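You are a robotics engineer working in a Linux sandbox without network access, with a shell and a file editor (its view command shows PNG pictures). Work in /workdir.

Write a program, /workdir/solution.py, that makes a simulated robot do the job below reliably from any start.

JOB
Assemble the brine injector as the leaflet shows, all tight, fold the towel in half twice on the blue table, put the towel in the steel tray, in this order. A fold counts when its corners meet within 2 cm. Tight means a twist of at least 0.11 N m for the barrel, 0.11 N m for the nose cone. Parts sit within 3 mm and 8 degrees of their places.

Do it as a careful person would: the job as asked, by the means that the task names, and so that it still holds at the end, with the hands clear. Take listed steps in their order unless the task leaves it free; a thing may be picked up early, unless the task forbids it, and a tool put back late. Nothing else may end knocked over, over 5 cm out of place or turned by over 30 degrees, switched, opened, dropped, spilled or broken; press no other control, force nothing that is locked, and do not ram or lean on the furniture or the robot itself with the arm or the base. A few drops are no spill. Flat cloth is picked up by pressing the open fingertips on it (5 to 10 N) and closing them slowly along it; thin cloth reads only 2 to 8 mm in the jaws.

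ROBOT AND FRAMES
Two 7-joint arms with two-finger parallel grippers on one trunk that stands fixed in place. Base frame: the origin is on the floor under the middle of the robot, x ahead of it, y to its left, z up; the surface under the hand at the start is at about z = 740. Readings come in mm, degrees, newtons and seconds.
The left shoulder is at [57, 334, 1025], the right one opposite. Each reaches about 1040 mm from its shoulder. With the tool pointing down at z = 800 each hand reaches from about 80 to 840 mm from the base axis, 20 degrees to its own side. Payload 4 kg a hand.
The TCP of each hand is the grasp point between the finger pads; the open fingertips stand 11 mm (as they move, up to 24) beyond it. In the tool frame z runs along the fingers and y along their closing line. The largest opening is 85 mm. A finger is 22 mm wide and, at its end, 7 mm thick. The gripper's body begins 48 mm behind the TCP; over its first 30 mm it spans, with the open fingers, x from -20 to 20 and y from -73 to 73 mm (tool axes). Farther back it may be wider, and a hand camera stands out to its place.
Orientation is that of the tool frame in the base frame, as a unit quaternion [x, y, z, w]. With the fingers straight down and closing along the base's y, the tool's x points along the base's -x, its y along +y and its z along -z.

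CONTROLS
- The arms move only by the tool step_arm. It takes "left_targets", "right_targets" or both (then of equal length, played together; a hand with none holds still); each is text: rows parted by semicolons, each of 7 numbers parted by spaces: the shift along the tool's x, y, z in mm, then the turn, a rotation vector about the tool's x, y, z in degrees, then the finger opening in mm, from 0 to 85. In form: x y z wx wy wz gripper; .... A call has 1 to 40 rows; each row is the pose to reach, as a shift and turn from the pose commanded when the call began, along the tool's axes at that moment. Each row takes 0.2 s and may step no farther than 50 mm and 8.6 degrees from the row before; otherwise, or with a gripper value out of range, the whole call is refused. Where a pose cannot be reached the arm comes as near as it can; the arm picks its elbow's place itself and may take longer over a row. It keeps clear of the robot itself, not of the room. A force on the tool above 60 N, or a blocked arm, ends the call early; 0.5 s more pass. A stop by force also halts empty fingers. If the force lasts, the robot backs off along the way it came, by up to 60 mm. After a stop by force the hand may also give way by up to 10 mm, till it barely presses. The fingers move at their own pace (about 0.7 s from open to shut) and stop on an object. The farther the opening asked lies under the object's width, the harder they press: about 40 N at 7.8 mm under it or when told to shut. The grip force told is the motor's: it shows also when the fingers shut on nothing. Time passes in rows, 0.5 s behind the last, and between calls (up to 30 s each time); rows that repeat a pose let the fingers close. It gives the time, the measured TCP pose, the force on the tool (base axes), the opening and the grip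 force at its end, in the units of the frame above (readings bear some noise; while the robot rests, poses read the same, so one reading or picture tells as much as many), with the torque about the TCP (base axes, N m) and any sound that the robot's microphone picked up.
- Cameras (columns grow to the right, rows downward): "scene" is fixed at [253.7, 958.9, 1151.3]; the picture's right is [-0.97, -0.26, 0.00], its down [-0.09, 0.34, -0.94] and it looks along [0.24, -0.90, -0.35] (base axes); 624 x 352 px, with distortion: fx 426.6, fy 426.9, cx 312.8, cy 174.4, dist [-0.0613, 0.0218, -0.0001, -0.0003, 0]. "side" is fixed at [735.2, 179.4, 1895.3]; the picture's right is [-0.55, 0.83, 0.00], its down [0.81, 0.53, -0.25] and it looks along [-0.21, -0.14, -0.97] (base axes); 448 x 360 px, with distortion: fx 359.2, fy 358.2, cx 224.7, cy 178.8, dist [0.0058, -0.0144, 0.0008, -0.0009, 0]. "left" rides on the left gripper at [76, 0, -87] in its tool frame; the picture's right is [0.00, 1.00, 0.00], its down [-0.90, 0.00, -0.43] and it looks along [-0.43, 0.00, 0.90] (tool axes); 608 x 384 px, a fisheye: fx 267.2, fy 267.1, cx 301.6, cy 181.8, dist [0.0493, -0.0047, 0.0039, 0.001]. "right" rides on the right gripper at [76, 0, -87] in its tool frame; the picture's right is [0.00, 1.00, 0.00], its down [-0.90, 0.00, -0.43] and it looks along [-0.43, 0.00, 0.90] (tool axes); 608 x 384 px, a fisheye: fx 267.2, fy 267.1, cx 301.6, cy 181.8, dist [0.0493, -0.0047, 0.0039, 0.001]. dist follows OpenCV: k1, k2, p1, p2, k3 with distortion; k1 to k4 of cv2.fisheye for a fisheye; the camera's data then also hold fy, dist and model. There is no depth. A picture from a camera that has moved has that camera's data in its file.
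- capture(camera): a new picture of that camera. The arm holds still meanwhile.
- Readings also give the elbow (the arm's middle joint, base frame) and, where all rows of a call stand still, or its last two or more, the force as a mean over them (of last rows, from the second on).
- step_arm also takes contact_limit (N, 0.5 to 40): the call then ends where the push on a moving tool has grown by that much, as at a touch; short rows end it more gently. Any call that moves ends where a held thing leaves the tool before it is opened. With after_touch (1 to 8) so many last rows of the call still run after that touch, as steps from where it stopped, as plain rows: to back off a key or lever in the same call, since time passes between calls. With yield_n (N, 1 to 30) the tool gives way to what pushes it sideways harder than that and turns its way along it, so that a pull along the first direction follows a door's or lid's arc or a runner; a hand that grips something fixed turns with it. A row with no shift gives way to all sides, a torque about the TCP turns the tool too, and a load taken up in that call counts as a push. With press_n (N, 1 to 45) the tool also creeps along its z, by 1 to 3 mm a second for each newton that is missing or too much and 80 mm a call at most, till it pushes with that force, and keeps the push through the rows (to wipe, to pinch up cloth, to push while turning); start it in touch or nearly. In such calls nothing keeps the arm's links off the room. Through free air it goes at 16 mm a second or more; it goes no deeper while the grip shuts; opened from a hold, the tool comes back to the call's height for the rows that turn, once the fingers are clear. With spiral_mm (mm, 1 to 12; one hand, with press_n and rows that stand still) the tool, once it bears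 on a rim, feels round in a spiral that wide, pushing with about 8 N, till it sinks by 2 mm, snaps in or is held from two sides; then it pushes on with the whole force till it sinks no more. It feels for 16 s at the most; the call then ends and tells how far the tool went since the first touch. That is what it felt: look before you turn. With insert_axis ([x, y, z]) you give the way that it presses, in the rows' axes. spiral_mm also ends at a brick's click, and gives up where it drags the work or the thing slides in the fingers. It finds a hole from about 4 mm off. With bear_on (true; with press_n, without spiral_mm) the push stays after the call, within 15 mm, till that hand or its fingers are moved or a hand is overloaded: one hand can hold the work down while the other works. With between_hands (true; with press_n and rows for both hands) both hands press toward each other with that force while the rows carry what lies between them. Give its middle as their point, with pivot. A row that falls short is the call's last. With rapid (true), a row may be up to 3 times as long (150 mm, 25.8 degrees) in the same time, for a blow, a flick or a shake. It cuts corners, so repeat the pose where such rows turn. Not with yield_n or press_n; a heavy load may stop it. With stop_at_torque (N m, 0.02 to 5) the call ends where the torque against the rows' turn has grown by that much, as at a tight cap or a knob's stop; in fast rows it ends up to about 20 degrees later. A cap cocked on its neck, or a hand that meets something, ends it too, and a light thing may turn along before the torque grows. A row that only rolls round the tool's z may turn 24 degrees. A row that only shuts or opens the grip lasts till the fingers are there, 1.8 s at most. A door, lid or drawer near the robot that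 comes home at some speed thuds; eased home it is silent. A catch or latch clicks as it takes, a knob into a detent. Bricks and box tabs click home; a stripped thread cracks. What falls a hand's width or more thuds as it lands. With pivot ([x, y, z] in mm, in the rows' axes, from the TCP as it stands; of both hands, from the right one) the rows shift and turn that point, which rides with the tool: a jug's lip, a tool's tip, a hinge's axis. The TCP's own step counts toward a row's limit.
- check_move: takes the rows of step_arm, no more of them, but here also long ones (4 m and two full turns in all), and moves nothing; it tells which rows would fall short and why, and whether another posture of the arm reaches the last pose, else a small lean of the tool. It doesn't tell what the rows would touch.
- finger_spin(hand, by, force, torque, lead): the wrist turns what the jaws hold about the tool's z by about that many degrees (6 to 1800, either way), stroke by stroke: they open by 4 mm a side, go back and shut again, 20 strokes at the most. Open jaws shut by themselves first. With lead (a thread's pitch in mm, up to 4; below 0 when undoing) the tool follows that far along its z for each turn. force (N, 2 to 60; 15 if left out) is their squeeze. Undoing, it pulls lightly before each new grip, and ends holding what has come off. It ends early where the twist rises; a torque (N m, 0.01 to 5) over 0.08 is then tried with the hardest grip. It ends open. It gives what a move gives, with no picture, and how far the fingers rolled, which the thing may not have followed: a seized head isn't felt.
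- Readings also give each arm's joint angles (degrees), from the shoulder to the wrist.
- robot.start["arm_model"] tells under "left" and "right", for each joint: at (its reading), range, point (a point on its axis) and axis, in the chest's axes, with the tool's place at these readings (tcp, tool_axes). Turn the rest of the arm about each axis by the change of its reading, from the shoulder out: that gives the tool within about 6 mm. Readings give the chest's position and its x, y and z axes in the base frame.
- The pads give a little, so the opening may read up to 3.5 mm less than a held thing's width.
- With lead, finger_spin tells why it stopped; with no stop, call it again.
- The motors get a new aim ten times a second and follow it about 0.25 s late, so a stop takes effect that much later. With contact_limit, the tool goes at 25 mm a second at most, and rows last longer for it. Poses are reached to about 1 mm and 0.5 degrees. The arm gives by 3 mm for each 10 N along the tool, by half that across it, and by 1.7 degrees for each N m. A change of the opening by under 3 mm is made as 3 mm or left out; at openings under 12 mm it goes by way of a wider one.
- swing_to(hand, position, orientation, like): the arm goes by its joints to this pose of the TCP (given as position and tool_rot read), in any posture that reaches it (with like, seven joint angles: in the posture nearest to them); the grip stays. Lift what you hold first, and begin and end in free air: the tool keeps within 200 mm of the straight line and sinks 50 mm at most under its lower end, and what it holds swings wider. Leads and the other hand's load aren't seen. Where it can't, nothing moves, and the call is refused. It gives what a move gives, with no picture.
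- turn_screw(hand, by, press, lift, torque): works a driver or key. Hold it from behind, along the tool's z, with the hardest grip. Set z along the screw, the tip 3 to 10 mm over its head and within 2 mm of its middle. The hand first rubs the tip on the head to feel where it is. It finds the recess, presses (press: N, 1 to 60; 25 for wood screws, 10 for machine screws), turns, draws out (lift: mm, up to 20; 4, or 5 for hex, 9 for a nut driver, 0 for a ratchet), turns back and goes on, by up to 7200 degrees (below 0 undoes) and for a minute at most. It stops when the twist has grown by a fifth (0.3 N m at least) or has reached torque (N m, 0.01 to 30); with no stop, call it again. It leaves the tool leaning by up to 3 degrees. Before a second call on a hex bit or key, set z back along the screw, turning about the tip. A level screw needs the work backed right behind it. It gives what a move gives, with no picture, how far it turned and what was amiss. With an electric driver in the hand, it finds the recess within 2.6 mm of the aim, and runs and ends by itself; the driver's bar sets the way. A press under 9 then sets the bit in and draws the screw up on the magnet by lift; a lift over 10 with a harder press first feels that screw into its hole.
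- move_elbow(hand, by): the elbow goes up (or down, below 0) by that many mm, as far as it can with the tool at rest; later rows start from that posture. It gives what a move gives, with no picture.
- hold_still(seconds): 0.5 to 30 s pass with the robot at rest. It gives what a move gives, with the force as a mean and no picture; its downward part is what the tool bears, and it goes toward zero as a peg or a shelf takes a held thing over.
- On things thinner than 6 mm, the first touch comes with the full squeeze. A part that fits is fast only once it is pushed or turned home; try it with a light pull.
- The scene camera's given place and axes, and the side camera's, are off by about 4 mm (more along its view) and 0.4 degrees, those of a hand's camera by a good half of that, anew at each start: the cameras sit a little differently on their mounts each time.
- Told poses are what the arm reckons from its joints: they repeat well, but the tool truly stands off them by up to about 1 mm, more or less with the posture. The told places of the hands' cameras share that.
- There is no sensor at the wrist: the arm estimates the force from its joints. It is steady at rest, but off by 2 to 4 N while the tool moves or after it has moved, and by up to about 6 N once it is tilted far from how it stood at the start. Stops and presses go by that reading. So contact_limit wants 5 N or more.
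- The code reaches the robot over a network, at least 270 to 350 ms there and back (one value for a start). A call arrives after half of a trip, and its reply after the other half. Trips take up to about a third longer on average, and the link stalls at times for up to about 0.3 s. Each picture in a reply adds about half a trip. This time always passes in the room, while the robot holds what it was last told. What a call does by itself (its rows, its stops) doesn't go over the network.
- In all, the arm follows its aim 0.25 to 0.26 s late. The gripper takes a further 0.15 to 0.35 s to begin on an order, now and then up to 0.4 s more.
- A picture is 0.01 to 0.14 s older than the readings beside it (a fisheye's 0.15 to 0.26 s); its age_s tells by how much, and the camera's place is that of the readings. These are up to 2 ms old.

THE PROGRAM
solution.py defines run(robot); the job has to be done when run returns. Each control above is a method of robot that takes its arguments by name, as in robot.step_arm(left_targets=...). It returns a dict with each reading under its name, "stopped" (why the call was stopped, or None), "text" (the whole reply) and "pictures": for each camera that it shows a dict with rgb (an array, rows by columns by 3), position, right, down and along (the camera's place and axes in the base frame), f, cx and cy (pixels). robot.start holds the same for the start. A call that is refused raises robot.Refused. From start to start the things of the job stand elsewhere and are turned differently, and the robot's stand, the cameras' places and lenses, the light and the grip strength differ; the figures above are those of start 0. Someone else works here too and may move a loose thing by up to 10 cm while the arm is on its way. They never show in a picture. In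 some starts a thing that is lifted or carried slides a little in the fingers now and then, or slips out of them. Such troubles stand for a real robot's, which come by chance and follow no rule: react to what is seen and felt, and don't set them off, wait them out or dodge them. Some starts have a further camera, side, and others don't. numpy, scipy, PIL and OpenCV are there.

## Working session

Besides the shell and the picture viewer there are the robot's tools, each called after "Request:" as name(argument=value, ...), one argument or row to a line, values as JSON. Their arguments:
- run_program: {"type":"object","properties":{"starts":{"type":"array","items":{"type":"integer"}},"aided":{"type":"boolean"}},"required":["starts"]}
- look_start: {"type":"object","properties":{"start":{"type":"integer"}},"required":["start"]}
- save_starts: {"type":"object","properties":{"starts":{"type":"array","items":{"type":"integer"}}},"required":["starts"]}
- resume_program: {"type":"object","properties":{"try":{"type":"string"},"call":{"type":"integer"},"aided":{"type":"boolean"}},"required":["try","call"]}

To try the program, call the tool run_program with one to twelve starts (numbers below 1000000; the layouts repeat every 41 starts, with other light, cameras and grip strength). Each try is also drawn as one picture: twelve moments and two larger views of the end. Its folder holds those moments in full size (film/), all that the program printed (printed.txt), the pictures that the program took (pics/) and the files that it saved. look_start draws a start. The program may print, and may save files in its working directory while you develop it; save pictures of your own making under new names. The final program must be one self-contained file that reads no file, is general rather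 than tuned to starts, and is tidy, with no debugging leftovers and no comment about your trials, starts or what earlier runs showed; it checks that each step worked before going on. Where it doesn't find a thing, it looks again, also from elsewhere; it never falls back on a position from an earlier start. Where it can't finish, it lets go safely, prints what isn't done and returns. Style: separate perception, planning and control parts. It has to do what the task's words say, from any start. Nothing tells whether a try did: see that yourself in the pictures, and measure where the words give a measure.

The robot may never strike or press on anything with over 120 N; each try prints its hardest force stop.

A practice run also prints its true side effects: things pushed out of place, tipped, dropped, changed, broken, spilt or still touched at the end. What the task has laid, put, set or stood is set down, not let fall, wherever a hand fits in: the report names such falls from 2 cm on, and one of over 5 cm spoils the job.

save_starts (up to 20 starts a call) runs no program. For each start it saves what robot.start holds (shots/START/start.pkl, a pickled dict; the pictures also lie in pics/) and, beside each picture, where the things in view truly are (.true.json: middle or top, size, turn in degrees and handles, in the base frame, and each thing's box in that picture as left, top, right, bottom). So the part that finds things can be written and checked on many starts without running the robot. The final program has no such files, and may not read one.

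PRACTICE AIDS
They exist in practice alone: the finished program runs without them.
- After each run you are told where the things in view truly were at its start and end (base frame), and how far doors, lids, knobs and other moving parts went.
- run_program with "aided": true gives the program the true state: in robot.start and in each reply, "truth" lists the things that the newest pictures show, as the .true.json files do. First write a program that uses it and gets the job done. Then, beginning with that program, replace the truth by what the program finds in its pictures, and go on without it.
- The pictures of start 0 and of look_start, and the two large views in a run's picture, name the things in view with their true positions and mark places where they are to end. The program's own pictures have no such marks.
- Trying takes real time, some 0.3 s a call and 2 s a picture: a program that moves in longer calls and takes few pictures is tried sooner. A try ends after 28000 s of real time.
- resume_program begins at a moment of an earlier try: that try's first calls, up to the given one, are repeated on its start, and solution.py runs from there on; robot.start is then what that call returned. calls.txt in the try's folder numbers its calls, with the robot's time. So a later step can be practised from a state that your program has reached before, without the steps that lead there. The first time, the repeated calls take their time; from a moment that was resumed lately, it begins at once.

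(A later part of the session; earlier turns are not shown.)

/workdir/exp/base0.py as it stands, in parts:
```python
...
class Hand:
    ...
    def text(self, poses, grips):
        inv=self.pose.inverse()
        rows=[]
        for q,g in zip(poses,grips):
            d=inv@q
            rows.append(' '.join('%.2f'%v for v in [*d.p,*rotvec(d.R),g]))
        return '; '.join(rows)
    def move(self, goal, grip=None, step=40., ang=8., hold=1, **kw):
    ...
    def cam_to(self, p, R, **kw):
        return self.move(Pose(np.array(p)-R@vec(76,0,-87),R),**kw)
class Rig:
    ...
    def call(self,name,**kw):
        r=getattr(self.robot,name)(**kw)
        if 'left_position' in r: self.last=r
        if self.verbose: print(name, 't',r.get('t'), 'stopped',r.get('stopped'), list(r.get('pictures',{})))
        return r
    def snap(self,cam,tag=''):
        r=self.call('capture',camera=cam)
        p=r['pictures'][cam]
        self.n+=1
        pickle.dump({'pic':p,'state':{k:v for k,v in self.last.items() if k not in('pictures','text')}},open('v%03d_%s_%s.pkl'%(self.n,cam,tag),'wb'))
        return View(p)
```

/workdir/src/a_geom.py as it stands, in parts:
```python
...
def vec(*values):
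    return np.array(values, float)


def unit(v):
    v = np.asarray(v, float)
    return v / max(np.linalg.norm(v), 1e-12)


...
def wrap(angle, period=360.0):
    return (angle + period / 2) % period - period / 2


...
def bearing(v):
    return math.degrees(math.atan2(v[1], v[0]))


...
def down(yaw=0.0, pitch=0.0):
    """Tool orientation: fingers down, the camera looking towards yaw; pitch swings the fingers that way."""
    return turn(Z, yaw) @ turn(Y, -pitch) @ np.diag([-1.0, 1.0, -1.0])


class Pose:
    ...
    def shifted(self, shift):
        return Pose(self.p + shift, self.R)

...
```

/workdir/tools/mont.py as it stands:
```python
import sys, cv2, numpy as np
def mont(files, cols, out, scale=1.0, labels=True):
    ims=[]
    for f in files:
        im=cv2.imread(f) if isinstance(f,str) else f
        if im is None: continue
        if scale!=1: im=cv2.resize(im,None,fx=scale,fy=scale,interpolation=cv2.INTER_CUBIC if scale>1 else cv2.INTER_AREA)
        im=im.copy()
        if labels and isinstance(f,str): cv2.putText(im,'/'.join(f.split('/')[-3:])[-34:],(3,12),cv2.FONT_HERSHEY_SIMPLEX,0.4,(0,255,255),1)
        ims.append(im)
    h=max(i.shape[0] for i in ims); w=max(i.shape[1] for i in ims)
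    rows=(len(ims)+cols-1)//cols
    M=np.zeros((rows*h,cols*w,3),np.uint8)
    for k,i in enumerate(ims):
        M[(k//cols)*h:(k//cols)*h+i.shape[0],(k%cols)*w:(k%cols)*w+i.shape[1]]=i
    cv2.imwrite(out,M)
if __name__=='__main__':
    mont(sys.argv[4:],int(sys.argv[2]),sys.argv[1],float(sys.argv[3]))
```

View /workdir/tmp/m.png

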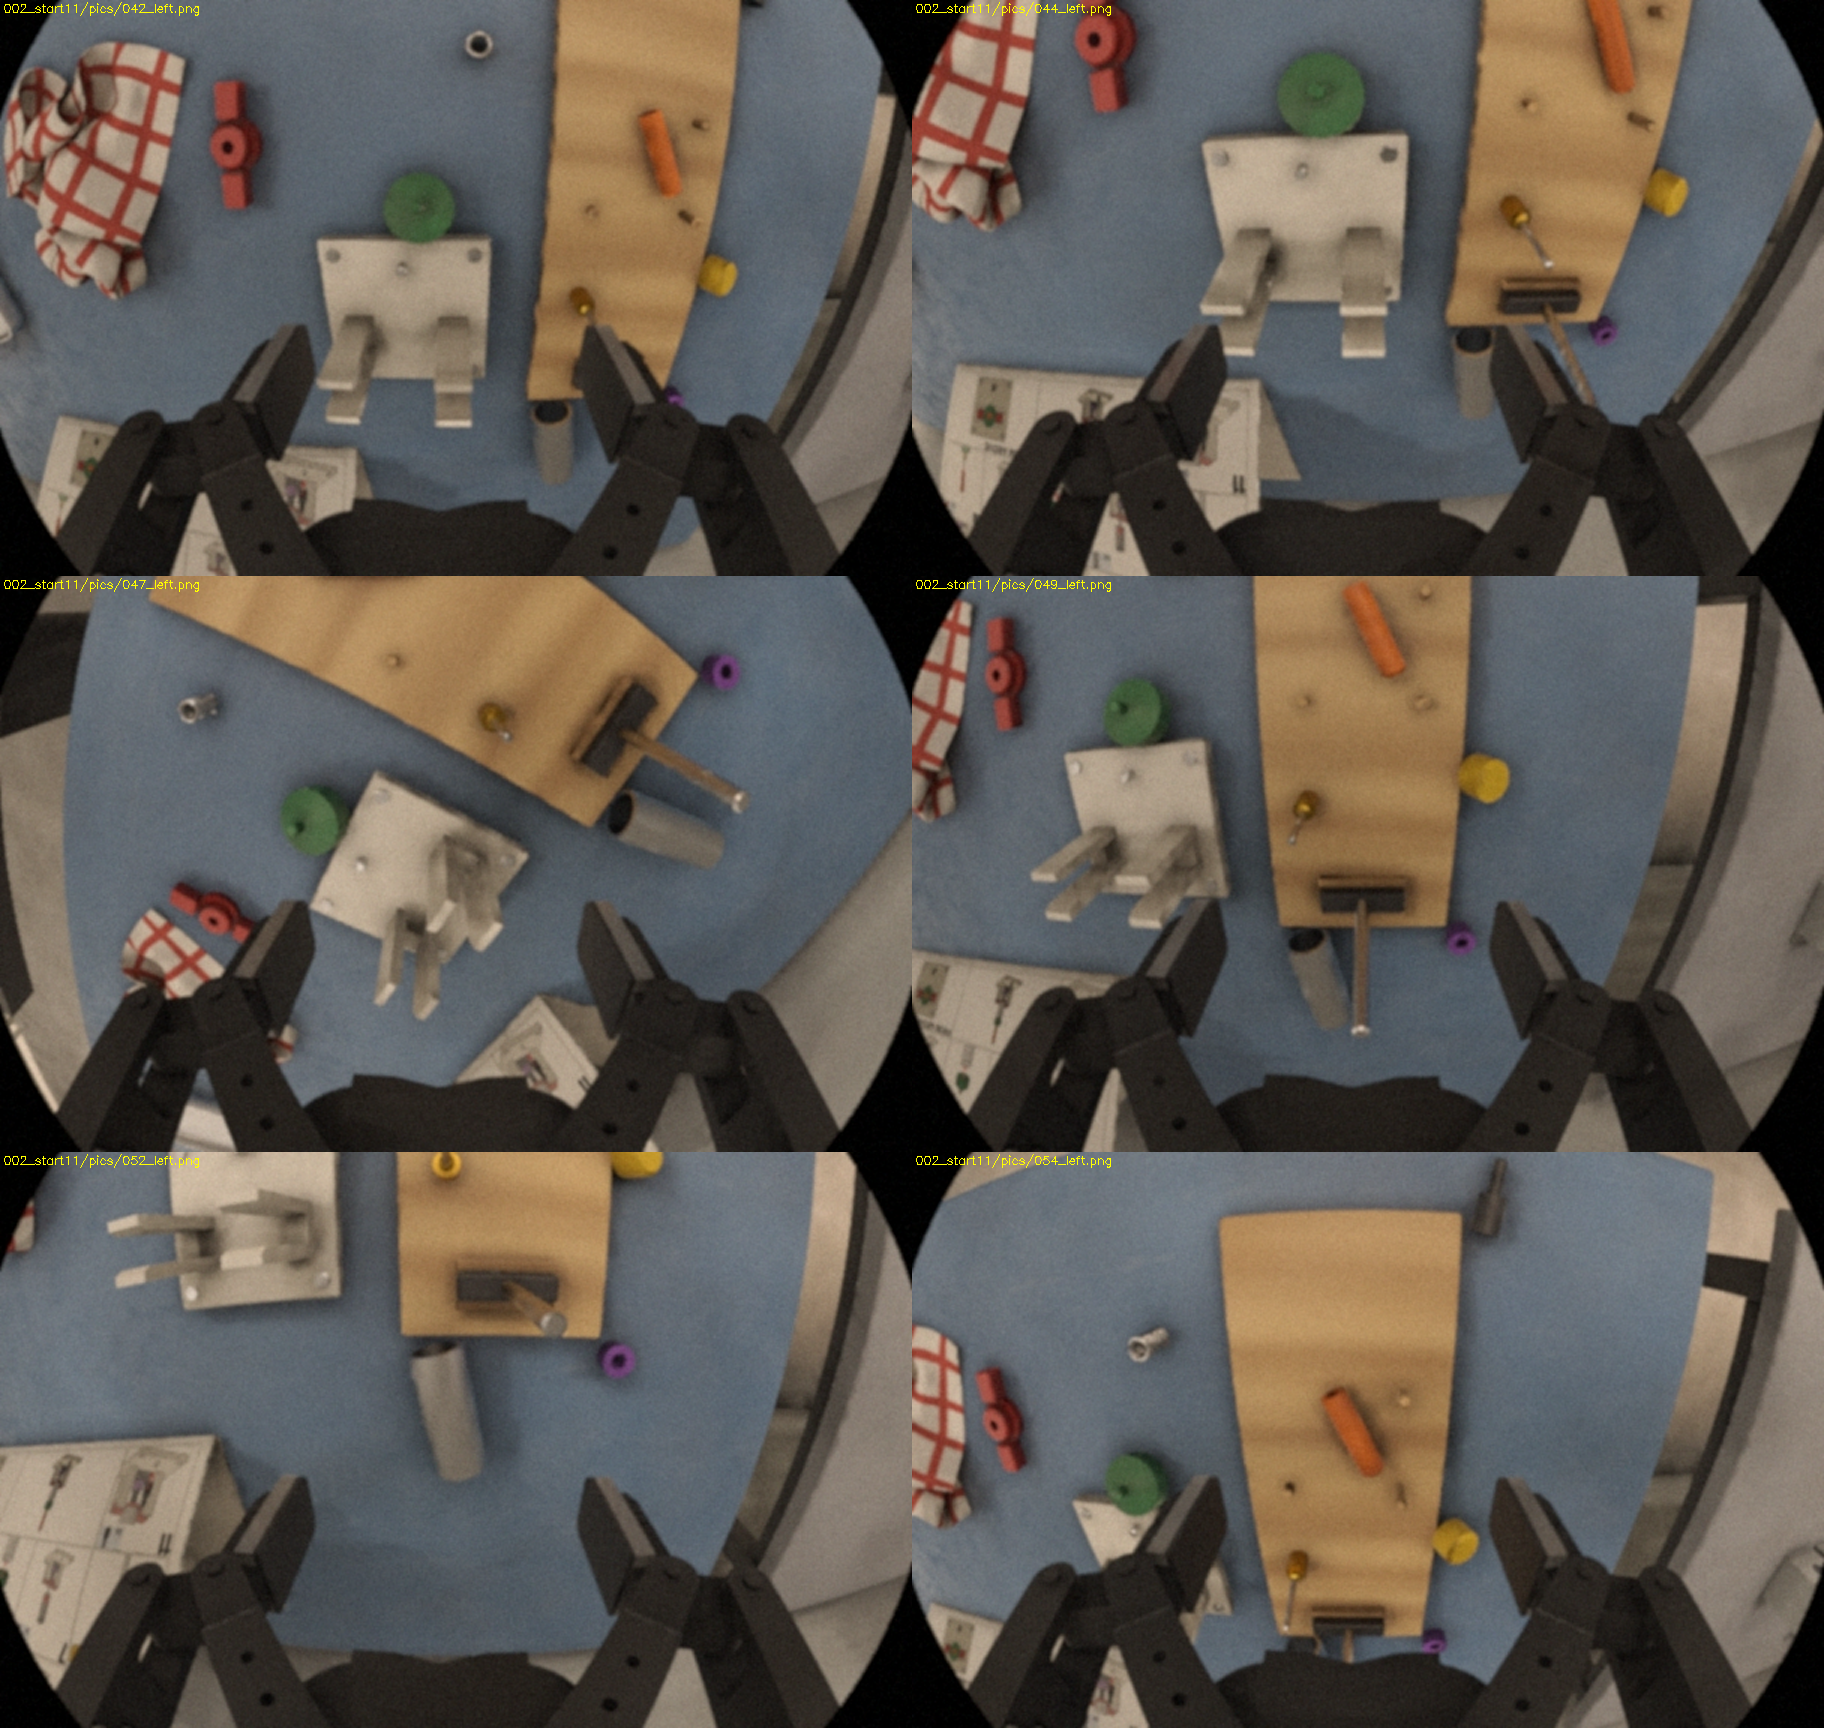

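```bash
cd /workdir; cat > exp/e2.py <<'EOF'
import time
def tip(w): return 11+math.sqrt(57.15**2-(37.1-(85-w)/2)**2)-43.5
def T(r,n='towel'):
    for t in r.get('truth',[]):
        if t['name']==n: return t
def brief(r,h): print('   ',r['t'],r[h+'_position'],r[h+'_ft_force'],r[h+'_gripper_width'],r[h+'_gripper_force'],r['stopped'],[l for l in r['text'].split('\n') if ': [' not in l and 'gripper' not in l][1:])
def run(robot):
    rig=Rig(robot); L,R=rig.left,rig.right; rig.verbose=False
    t0=time.time()
    tw=T(robot.start); print(tw)
    c=np.array(tw['own_corners'][3]); m=np.array(tw['centre']); d=unit((m-c)*[1,1,0])
    g=c+d*28
    yaw=bearing(d)+90
    yaw=wrap(yaw-60,180)+60
    print(yaw)
    R.move(Pose(vec(m[0]-20,m[1]-50,900),down(0)))
    rig.snap('right','top')
    R.move(Pose(vec(450,-400,1100),down(0)))
    L.move(Pose(vec(g[0],g[1],900),down(yaw)),grip=40)
    r=L.move(Pose(vec(g[0],g[1],740+tip(40)+12),down(yaw))); brief(r,'left')
    rig.snap('left','pre')
    P=L.pose
    r=rig.call('step_arm',left_targets=L.text([P]*8,[40]*8),press_n=7); brief(r,'left')
    P=L.pose
    gs=list(np.linspace(40,0,12))+[0]*3
    r=rig.call('step_arm',left_targets=L.text([P]*len(gs),gs),press_n=7); brief(r,'left')
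    L.grip=0
    print('time',time.time()-t0)
    r=L.move(P.shifted(Z*60),step=15); brief(r,'left')
    rig.snap('left','up')
    r=L.move(Pose(vec(m[0]-60,m[1],1230),down(yaw)),step=25); brief(r,'left')
    print('time',time.time()-t0)
    R.cam_to(vec(m[0]-60,m[1]-330,1050),down(90,60))
    r=rig.call('capture',camera='right'); print(T(r))
    r=rig.call('capture',camera='scene'); print(T(r))
    R.move(Pose(vec(450,-500,1100),down(0)))
    print('time',time.time()-t0)
    # lay down dragging towards the robot
    r=L.move(Pose(vec(m[0]+60,m[1]-60,1130),down(yaw)),step=25); brief(r,'left')
    r=L.move(Pose(vec(m[0]-120,m[1]+60,830),down(yaw)),step=25); brief(r,'left')
    r=L.move(Pose(vec(m[0]-160,m[1]+90,775),down(yaw)),step=25); brief(r,'left')
    r=L.move(L.pose,grip=40,hold=3)
    r=L.move(Pose(vec(m[0]-20,m[1],950),down(0)),grip=85)
    r=rig.call('capture',camera='left'); print(T(r))
    print('time',time.time()-t0)
EOF
cat src/a_geom.py exp/base0.py exp/e2.py > solution.py
```

```text
(no output)
```

Request:
run_program(
  starts=[0,2,8,10],
  aided=true,
)

```text
start 0: the program ran to its end; ended at 47 s after 21 calls; force stops 0; side effects: none; picture: runs/003_start0/film.png
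truly, at the start (base frame, mm): plunger middle [634.0, 310.0, 809.0], turned -90.0 degrees; dose collar middle [523.0, 210.0, 747.0], turned -112.0 degrees; return spring middle [573.0, 406.0, 754.0], turned 11.0 degrees; winged cap middle [509.0, 78.0, 747.0], turned 131.0 degrees; piston middle [484.0, 343.0, 759.0], turned 128.0 degrees; barrel middle [644.0, 432.0, 756.0], turned -141.0 degrees; nose cone middle [761.0, 369.0, 756.0], turned 128.0 degrees; needle middle [569.0, 277.0, 781.0], turned -90.0 degrees; needle guard middle [411.0, 442.0, 747.0], turned 40.0 degrees; wide nozzle middle [382.0, 141.0, 747.0], turned -44.0 degrees; towel middle [558.0, -160.0, 761.0], its own corners [[557.0, -99.0, 745.0], [647.0, -180.0, 750.0], [607.0, -212.0, 762.0], [453.0, -79.0, 743.0]], 30% lying open; blue table top [680.0, -75.0, 740.0], turned -90.0 degrees; tray top [592.0, -392.0, 744.0], turned -92.0 degrees; drying board middle [509.0, 310.0, 755.0], turned -90.0 degrees
truly, at the end (base frame, mm): plunger middle [634.0, 310.0, 809.0], turned -90.0 degrees; dose collar middle [523.0, 210.0, 747.0], turned -112.0 degrees; return spring middle [573.0, 406.0, 754.0], turned 11.0 degrees; winged cap middle [509.0, 78.0, 747.0], turned 131.0 degrees; piston middle [484.0, 343.0, 759.0], turned 128.0 degrees; barrel middle [644.0, 432.0, 756.0], turned -141.0 degrees; nose cone middle [761.0, 369.0, 756.0], turned 128.0 degrees; needle middle [569.0, 277.0, 781.0], turned -90.0 degrees; needle guard middle [411.0, 442.0, 747.0], turned 40.0 degrees; wide nozzle middle [382.0, 141.0, 747.0], turned -44.0 degrees; towel middle [467.0, -156.0, 755.0], its own corners [[464.0, -52.0, 747.0], [620.0, -195.0, 741.0], [437.0, -122.0, 741.0], [378.0, -58.0, 741.0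]], 33% lying open; blue table top [680.0, -75.0, 740.0], turned -90.0 degrees; tray top [592.0, -392.0, 744.0], turned -92.0 degrees; steel tray middle [592.0, -392.0, 752.0], turned -92.0 degrees; leaflet middle [806.0, 48.0, 873.0], turned -90.0 degrees
{'name': 'towel', 'centre': [558.0, -160.0, 761.0], 'corners': [[647.0, -180.0, 750.0], [632.0, -96.0, 741.0], [453.0, -79.0, 743.0], [493.0, -271.0, 756.0]], 'top_z': 810.0, 'own_corners': [[557.0, -99.0, 745.0], [647.0, -180.0, 750.0], [607.0, -212.0, 762.0], [453.0, -79.0, 743.0]], 'lies_open': 0.3}
52.35237935989235
    10.6 [474.8, -96.3, 775.2] [0.1, -0.2, -0.1] 40.0 0.0 None []
    13.5 [475.7, -96.1, 763.6] [-0.5, 0.9, 7.0] 40.4 0.8 None []
    22.5 [475.8, -97.3, 765.6] [0.2, 0.6, 6.9] 2.4 20.3 None []
time 88.44213104248047
    24.4 [474.8, -94.6, 818.0] [1.1, 0.2, -1.1] 2.4 20.2 None []
    28.3 [489.1, -137.1, 1086.3] [0.2, -0.4, -1.0] 2.4 20.1 None ['left hand out of reach, approached as far as the arm can: row 12 (row 12: joint 4, 6 at its end (1 is at the shoulder); short by 23.0 mm and 0.0 degrees)']
time 130.72269225120544
{'name': 'towel', 'centre': [498.0, -151.0, 867.0], 'corners': [[622.0, -194.0, 741.0], [549.0, -66.0, 808.0], [459.0, -60.0, 832.0], [456.0, -226.0, 757.0]], 'top_z': 1075.0, 'own_corners': [[459.0, -60.0, 832.0], [622.0, -194.0, 741.0], [453.0, -122.0, 757.0], [481.0, -136.0, 1052.0]], 'lies_open': 0.21}
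{'name': 'towel', 'centre': [498.0, -151.0, 867.0], 'corners': [[622.0, -194.0, 741.0], [545.0, -63.0, 809.0], [455.0, -60.0, 833.0], [456.0, -226.0, 757.0]], 'top_z': 1075.0, 'own_corners': [[455.0, -60.0, 833.0], [622.0, -194.0, 741.0], [451.0, -122.0, 757.0], [481.0, -136.0, 1052.0]], 'lies_open': 0.21}
time 169.19252943992615
    36.1 [489.1, -137.6, 1085.9] [-1.1, 0.6, -0.9] 2.4 20.4 None ['left hand out of reach, approached as far as the arm can: row 1 (row 1: joint 4, 6 at its end (1 is at the shoulder); short by 23.0 mm and 0.0 degrees)']
    39.5 [438.4, -99.7, 829.7] [0.8, -0.7, -0.5] 2.4 20.4 None []
    41.1 [398.1, -70.3, 775.5] [1.1, -0.8, -0.6] 2.4 20.4 None []
{'name': 'towel', 'centre': [467.0, -156.0, 755.0], 'corners': [[620.0, -195.0, 741.0], [516.0, -75.0, 743.0], [378.0, -58.0, 741.0], [421.0, -245.0, 763.0]], 'top_z': 793.0, 'own_corners': [[464.0, -52.0, 747.0], [620.0, -195.0, 741.0], [437.0, -122.0, 741.0], [378.0, -58.0, 741.0]], 'lies_open': 0.33}
time 245.40625643730164

start 2: the program ran to its end; ended at 46 s after 21 calls; force stops 0; side effects: none; picture: runs/003_start2/film.png
truly, at the start (base frame, mm): plunger middle [650.0, 300.0, 809.0], turned -96.0 degrees; dose collar middle [528.0, 257.0, 757.0], turned 54.0 degrees; return spring middle [806.0, 366.0, 754.0], turned 94.0 degrees; winged cap middle [379.0, 475.0, 747.0], turned 78.0 degrees; piston middle [396.0, 198.0, 749.0], turned -34.0 degrees; barrel middle [596.0, 417.0, 757.0], turned 133.0 degrees; nose cone middle [408.0, 297.0, 766.0], turned 35.0 degrees; needle middle [582.0, 273.0, 781.0], turned -96.0 degrees; needle guard middle [571.0, 189.0, 759.0], turned 9.0 degrees; wide nozzle middle [498.0, 387.0, 751.0], turned 119.0 degrees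; towel middle [525.0, -96.0, 760.0], its own corners [[520.0, -44.0, 742.0], [625.0, -146.0, 743.0], [541.0, -140.0, 795.0], [400.0, -54.0, 743.0]], 27% lying open; blue table top [680.0, -75.0, 740.0], turned -90.0 degrees; tray top [520.0, -422.0, 744.0], turned -103.0 degrees; drying board middle [526.0, 312.0, 755.0], turned -96.0 degrees; leaflet middle [785.0, -38.0, 873.0], turned -105.0 degrees
truly, at the end (base frame, mm): plunger middle [650.0, 300.0, 809.0], turned -96.0 degrees; dose collar middle [528.0, 257.0, 757.0], turned 54.0 degrees; return spring middle [806.0, 366.0, 754.0], turned 94.0 degrees; winged cap middle [379.0, 475.0, 747.0], turned 78.0 degrees; piston middle [396.0, 198.0, 749.0], turned -34.0 degrees; barrel middle [596.0, 417.0, 757.0], turned 133.0 degrees; nose cone middle [408.0, 297.0, 766.0], turned 35.0 degrees; needle middle [582.0, 273.0, 781.0], turned -96.0 degrees; needle guard middle [571.0, 189.0, 759.0], turned 9.0 degrees; wide nozzle middle [498.0, 387.0, 751.0], turned 119.0 degrees; towel middle [441.0, -78.0, 755.0], its own corners [[430.0, -1.0, 742.0], [483.0, -97.0, 741.0], [363.0, -109.0, 741.0], [332.0, 8.0, 745.0]], 28% lying open; blue table top [680.0, -75.0, 740.0], turned -90.0 degrees; tray top [520.0, -422.0, 744.0], turned -103.0 degrees; leaflet middle [785.0, -38.0, 873.0], turned -105.0 degrees; steel tray middle [520.0, -422.0, 752.0], turned -103.0 degrees
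{'name': 'towel', 'centre': [525.0, -96.0, 760.0], 'corners': [[625.0, -146.0, 743.0], [588.0, -24.0, 741.0], [400.0, -54.0, 743.0], [490.0, -191.0, 753.0]], 'top_z': 798.0, 'own_corners': [[520.0, -44.0, 742.0], [625.0, -146.0, 743.0], [541.0, -140.0, 795.0], [400.0, -54.0, 743.0]], 'lies_open': 0.27}
71.4276514895927
    10.8 [426.7, -62.8, 774.4] [-1.0, -2.1, 1.3] 39.6 0.1 None []
    13.7 [427.1, -63.2, 764.0] [-0.6, -0.2, 6.8] 40.0 0.8 None []
    19.1 [426.7, -63.9, 765.7] [-2.5, 0.4, 6.6] 2.9 15.7 None []
time 76.93704462051392
    21.0 [426.9, -62.0, 819.8] [-0.8, -0.4, -0.8] 2.9 15.6 None []
    25.4 [458.9, -90.3, 1151.8] [0.2, -0.1, -0.3] 2.9 16.1 None ['left hand out of reach, approached as far as the arm can: row 14 (row 14: joint 6 at its end (1 is at the shoulder); short by 6.0 mm and 0.0 degrees)']
time 121.9822449684143
{'name': 'towel', 'centre': [456.0, -106.0, 932.0], 'corners': [[518.0, 7.0, 905.0], [396.0, -49.0, 836.0], [448.0, -194.0, 824.0], [486.0, -205.0, 812.0]], 'top_z': 1141.0, 'own_corners': [[518.0, 7.0, 905.0], [482.0, -97.0, 741.0], [412.0, -99.0, 838.0], [454.0, -88.0, 1118.0]], 'lies_open': 0.13}
{'name': 'towel', 'centre': [457.0, -106.0, 932.0], 'corners': [[518.0, 6.0, 905.0], [395.0, -49.0, 836.0], [449.0, -196.0, 824.0], [486.0, -206.0, 813.0]], 'top_z': 1141.0, 'own_corners': [[518.0, 6.0, 905.0], [482.0, -97.0, 741.0], [413.0, -101.0, 837.0], [454.0, -88.0, 1118.0]], 'lies_open': 0.13}
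time 163.47047781944275
    35.0 [462.8, -92.8, 1150.9] [-1.1, -0.4, -1.5] 2.9 16.2 None ['left hand out of reach, approached as far as the arm can: row 1 (row 1: joint 6 at its end (1 is at the shoulder); short by 20.0 mm and 0.0 degrees)']
    38.9 [405.0, -34.7, 830.1] [-1.7, -0.7, 0.5] 2.9 15.2 None []
    40.5 [365.1, -5.8, 775.3] [-1.4, -1.3, 0.7] 2.9 15.7 None []
{'name': 'towel', 'centre': [441.0, -78.0, 755.0], 'corners': [[527.0, -161.0, 756.0], [450.0, 20.0, 771.0], [332.0, 8.0, 745.0], [511.0, -201.0, 747.0]], 'top_z': 796.0, 'own_corners': [[430.0, -1.0, 742.0], [483.0, -97.0, 741.0], [363.0, -109.0, 741.0], [332.0, 8.0, 745.0]], 'lies_open': 0.28}
time 241.31951260566711

start 8: the program ran to its end; ended at 37 s after 21 calls; force stops 0; side effects: none; picture: runs/003_start8/film.png
truly, at the start (base frame, mm): plunger middle [768.0, 378.0, 809.0], turned -89.0 degrees; dose collar middle [598.0, 420.0, 757.0], turned 145.0 degrees; return spring middle [584.0, 534.0, 754.0], turned 67.0 degrees; winged cap middle [493.0, 103.0, 747.0], turned 10.0 degrees; piston middle [524.0, 274.0, 749.0], turned 5.0 degrees; barrel middle [459.0, 334.0, 762.0], turned -178.0 degrees; nose cone middle [458.0, 244.0, 756.0], turned -122.0 degrees; needle middle [704.0, 343.0, 781.0], turned -89.0 degrees; needle guard middle [451.0, 496.0, 747.0], turned 21.0 degrees; wide nozzle middle [803.0, 469.0, 747.0], turned -94.0 degrees; towel middle [558.0, -32.0, 759.0], its own corners [[569.0, 23.0, 743.0], [652.0, -44.0, 751.0], [554.0, -81.0, 794.0], [443.0, 40.0, 743.0]], 30% lying open; blue table top [680.0, -25.0, 740.0], turned -90.0 degrees; tray top [512.0, -407.0, 744.0], turned -73.0 degrees; drying board middle [643.0, 375.0, 755.0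], turned -89.0 degrees
truly, at the end (base frame, mm): plunger middle [768.0, 378.0, 809.0], turned -89.0 degrees; dose collar middle [598.0, 420.0, 757.0], turned 145.0 degrees; return spring middle [584.0, 534.0, 754.0], turned 67.0 degrees; winged cap middle [493.0, 103.0, 747.0], turned 10.0 degrees; piston middle [524.0, 274.0, 749.0], turned 5.0 degrees; barrel middle [459.0, 334.0, 762.0], turned -178.0 degrees; nose cone middle [458.0, 244.0, 756.0], turned -122.0 degrees; needle middle [704.0, 343.0, 781.0], turned -89.0 degrees; needle guard middle [451.0, 496.0, 747.0], turned 21.0 degrees; wide nozzle middle [803.0, 469.0, 747.0], turned -94.0 degrees; towel middle [558.0, -32.0, 759.0], its own corners [[569.0, 23.0, 743.0], [652.0, -44.0, 751.0], [554.0, -81.0, 794.0], [443.0, 40.0, 743.0]], 30% lying open; blue table top [680.0, -25.0, 740.0], turned -90.0 degrees; tray top [512.0, -407.0, 744.0], turned -73.0 degrees; steel tray middle [512.0, -407.0, 752.0], turned -73.0 degrees; drying board middle [643.0, 375.0, 755.0], turned -89.0 degrees; leaflet middle [873.0, -9.0, 873.0], turned -83.0 degrees
554.0, -81.0, 794.0], [443.0, 40.0, 743.0]], 'lies_open': 0.3}
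57.94985447327883
    10.4 [477.0, 157.5, 966.6] [0.2, -0.2, -0.9] 40.3 0.1 None ['left hand out of reach, approached as far as the arm can: row 1 (row 1: joint 6, 7 at its end (1 is at the shoulder); short by 36.0 mm and 4.0 degrees)']
    13.5 [476.8, 157.3, 950.6] [-0.3, 1.1, 1.8] 40.3 0.1 None []
    17.6 [476.9, 157.0, 926.0] [-0.1, 0.4, 0.3] 0.0 19.9 None []
time 42.98713994026184
    19.5 [476.0, 158.7, 982.0] [-0.1, 1.2, -1.0] 0.0 20.1 None ['left hand out of reach, approached as far as the arm can: row 5 (row 5: joint 6, 7 at its end (1 is at the shoulder); short by 15.0 mm and 0.0 degrees)']
    21.1 [475.9, 158.6, 982.7] [-0.5, 0.7, -0.6] 0.0 20.1 None ['left hand out of reach, approached as far as the arm can: row 1 (row 1: joint 6, 7 at its end (1 is at the shoulder); short by 23.0 mm and 2.0 degrees)']
time 50.86436223983765
{'name': 'towel', 'centre': [558.0, -32.0, 759.0], 'corners': [[647.0, -55.0, 746.0], [628.0, 35.0, 744.0], [443.0, 40.0, 743.0], [469.0, -115.0, 761.0]], 'top_z': 802.0, 'own_corners': [[569.0, 23.0, 743.0], [652.0, -44.0, 751.0], [554.0, -81.0, 794.0], [443.0, 40.0, 743.0]], 'lies_open': 0.3}
{'name': 'towel', 'centre': [558.0, -32.0, 759.0], 'corners': [[647.0, -55.0, 746.0], [628.0, 35.0, 744.0], [443.0, 40.0, 743.0], [469.0, -115.0, 761.0]], 'top_z': 802.0, 'own_corners': [[569.0, 23.0, 743.0], [652.0, -44.0, 751.0], [554.0, -81.0, 794.0], [443.0, 40.0, 743.0]], 'lies_open': 0.3}
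time 73.06985592842102
    29.9 [475.9, 158.6, 982.6] [-0.8, 0.4, 0.9] 0.0 20.5 None ['left hand out of reach, approached as far as the arm can: row 1 (row 1: joint 6, 7 at its end (1 is at the shoulder); short by 24.0 mm and 2.0 degrees)']
    30.9 [474.3, 157.3, 980.6] [0.6, 1.3, 1.2] 0.0 20.1 None ['left hand out of reach, approached as far as the arm can: row 1 (row 1: joint 6, 7 at its end (1 is at the shoulder); short by 20.0 mm and 2.0 degrees)']
    31.9 [470.2, 153.9, 969.9] [0.2, 0.7, 1.4] 0.0 19.9 None ['left hand out of reach, approached as far as the arm can: row 1 (row 1: joint 6, 7 at its end (1 is at the shoulder); short by 12.0 mm and 2.0 degrees)']
{'name': 'towel', 'centre': [558.0, -32.0, 759.0], 'corners': [[647.0, -55.0, 746.0], [628.0, 35.0, 744.0], [443.0, 40.0, 743.0], [469.0, -115.0, 761.0]], 'top_z': 802.0, 'own_corners': [[569.0, 23.0, 743.0], [652.0, -44.0, 751.0], [554.0, -81.0, 794.0], [443.0, 40.0, 743.0]], 'lies_open': 0.3}
time 90.79722547531128

start 10: the program ran to its end; ended at 43 s after 21 calls; force stops 0; side effects: none; picture: runs/003_start10/film.png
truly, at the start (base frame, mm): plunger middle [715.0, 320.0, 809.0], turned -90.0 degrees; dose collar middle [742.0, 200.0, 750.0], turned 71.0 degrees; return spring middle [720.0, 455.0, 754.0], turned 75.0 degrees; winged cap middle [468.0, 67.0, 747.0], turned 124.0 degrees; piston middle [494.0, 213.0, 749.0], turned -156.0 degrees; barrel middle [477.0, 359.0, 767.0], turned -65.0 degrees; nose cone middle [423.0, 281.0, 762.0], turned 36.0 degrees; needle middle [650.0, 287.0, 781.0], turned -90.0 degrees; needle guard middle [657.0, 187.0, 759.0], turned 95.0 degrees; wide nozzle middle [555.0, 163.0, 747.0], turned 164.0 degrees; towel middle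 [586.0, -155.0, 760.0], its own corners [[617.0, -106.0, 741.0], [687.0, -210.0, 766.0], [559.0, -197.0, 804.0], [550.0, -42.0, 742.0]], 29% lying open; blue table top [730.0, -75.0, 740.0], turned -90.0 degrees; tray top [608.0, -486.0, 744.0], turned -70.0 degrees; drying board middle [590.0, 320.0, 755.0], turned -90.0 degrees
truly, at the end (base frame, mm): plunger middle [715.0, 320.0, 809.0], turned -90.0 degrees; dose collar middle [742.0, 200.0, 750.0], turned 71.0 degrees; return spring middle [720.0, 455.0, 754.0], turned 75.0 degrees; winged cap middle [468.0, 67.0, 747.0], turned 124.0 degrees; piston middle [494.0, 213.0, 749.0], turned -156.0 degrees; barrel middle [477.0, 359.0, 767.0], turned -65.0 degrees; nose cone middle [423.0, 281.0, 762.0], turned 36.0 degrees; needle middle [650.0, 287.0, 781.0], turned -90.0 degrees; needle guard middle [657.0, 187.0, 759.0], turned 95.0 degrees; wide nozzle middle [555.0, 163.0, 747.0], turned 164.0 degrees; towel middle [525.0, -113.0, 750.0], its own corners [[617.0, -17.0, 749.0], [669.0, -219.0, 741.0], [377.0, -178.0, 741.0], [414.0, -56.0, 742.0]], 43% lying open; blue table top [730.0, -75.0, 740.0], turned -90.0 degrees; tray top [608.0, -486.0, 744.0], turned -70.0 degrees; leaflet middle [845.0, -49.0, 873.0], turned -93.0 degrees; steel tray middle [608.0, -486.0, 752.0], turned -70.0 degrees
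{'name': 'towel', 'centre': [586.0, -155.0, 760.0], 'corners': [[670.0, -121.0, 779.0], [550.0, -42.0, 742.0], [467.0, -206.0, 758.0], [675.0, -233.0, 754.0]], 'top_z': 804.0, 'own_corners': [[617.0, -106.0, 741.0], [687.0, -210.0, 766.0], [559.0, -197.0, 804.0], [550.0, -42.0, 742.0]], 'lies_open': 0.29}
17.671050361992016
    10.4 [558.2, -69.5, 774.8] [-0.3, 0.0, -0.6] 40.5 0.1 None []
    13.3 [558.7, -69.7, 763.5] [0.2, 1.2, 5.9] 40.5 0.3 None []
    18.6 [559.5, -70.8, 765.3] [1.0, -1.2, 6.9] 2.4 27.1 None []
time 73.1297595500946
    20.4 [557.7, -68.2, 818.4] [1.6, -0.2, -1.6] 2.4 28.3 None []
    24.0 [537.8, -117.1, 1048.5] [1.5, -0.1, -0.9] 2.4 27.2 None ['left hand out of reach, approached as far as the arm can: row 10 (row 10: joint 4, 6 at its end (1 is at the shoulder); short by 11.0 mm and 0.0 degrees)']
time 113.49577832221985
{'name': 'towel', 'centre': [549.0, -134.0, 839.0], 'corners': [[646.0, -97.0, 785.0], [384.0, -166.0, 742.0], [384.0, -166.0, 742.0], [669.0, -223.0, 741.0]], 'top_z': 1039.0, 'own_corners': [[583.0, -45.0, 802.0], [669.0, -223.0, 741.0], [384.0, -166.0, 742.0], [536.0, -104.0, 1020.0]], 'lies_open': 0.28}
{'name': 'towel', 'centre': [549.0, -134.0, 839.0], 'corners': [[669.0, -223.0, 741.0], [585.0, -46.0, 802.0], [384.0, -166.0, 742.0], [433.0, -199.0, 741.0]], 'top_z': 1040.0, 'own_corners': [[585.0, -46.0, 802.0], [669.0, -223.0, 741.0], [384.0, -166.0, 742.0], [536.0, -104.0, 1020.0]], 'lies_open': 0.28}
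time 149.0592484474182
    31.8 [538.2, -117.0, 1049.5] [1.0, -1.0, -0.7] 2.4 27.2 None ['left hand out of reach, approached as far as the arm can: row 1 (row 1: joint 4, 6 at its end (1 is at the shoulder); short by 24.0 mm and 0.0 degrees)']
    35.1 [465.9, -94.7, 830.3] [1.2, 0.1, -0.3] 2.4 27.7 None []
    36.8 [425.9, -66.1, 775.3] [2.0, 0.7, -0.5] 2.4 27.4 None []
{'name': 'towel', 'centre': [525.0, -113.0, 750.0], 'corners': [[669.0, -219.0, 741.0], [617.0, -17.0, 749.0], [380.0, -75.0, 744.0], [377.0, -178.0, 741.0]], 'top_z': 780.0, 'own_corners': [[617.0, -17.0, 749.0], [669.0, -219.0, 741.0], [377.0, -178.0, 741.0], [414.0, -56.0, 742.0]], 'lies_open': 0.43}
time 220.16935181617737
```

```bash
cd /workdir; ls runs
```

```text
002_start11
003_start0
003_start10
003_start2
003_start8
```

```bash
cd /workdir; ls runs/003_start10/pics/*.png runs/003_start2/pics/*.png | tr '\n' ' '; python3 tools/mont.py tmp/m.png 3 1 $(ls runs/003_start2/pics/*.png | grep -v 000_) $(ls runs/003_start10/pics/*.png | grep -v 000_)
```

```text
runs/003_start10/pics/000_left.png runs/003_start10/pics/000_right.png runs/003_start10/pics/000_scene.png runs/003_start10/pics/000_side.png runs/003_start10/pics/002_right.png runs/003_start10/pics/008_left.png runs/003_start10/pics/013_left.png runs/003_start10/pics/017_right.png runs/003_start10/pics/018_scene.png runs/003_start10/pics/027_left.png runs/003_start2/pics/000_left.png runs/003_start2/pics/000_right.png runs/003_start2/pics/000_scene.png runs/003_start2/pics/000_side.png runs/003_start2/pics/002_right.png runs/003_start2/pics/007_left.png runs/003_start2/pics/013_left.png runs/003_start2/pics/017_right.png runs/003_start2/pics/018_scene.png runs/003_start2/pics/027_left.png 
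```

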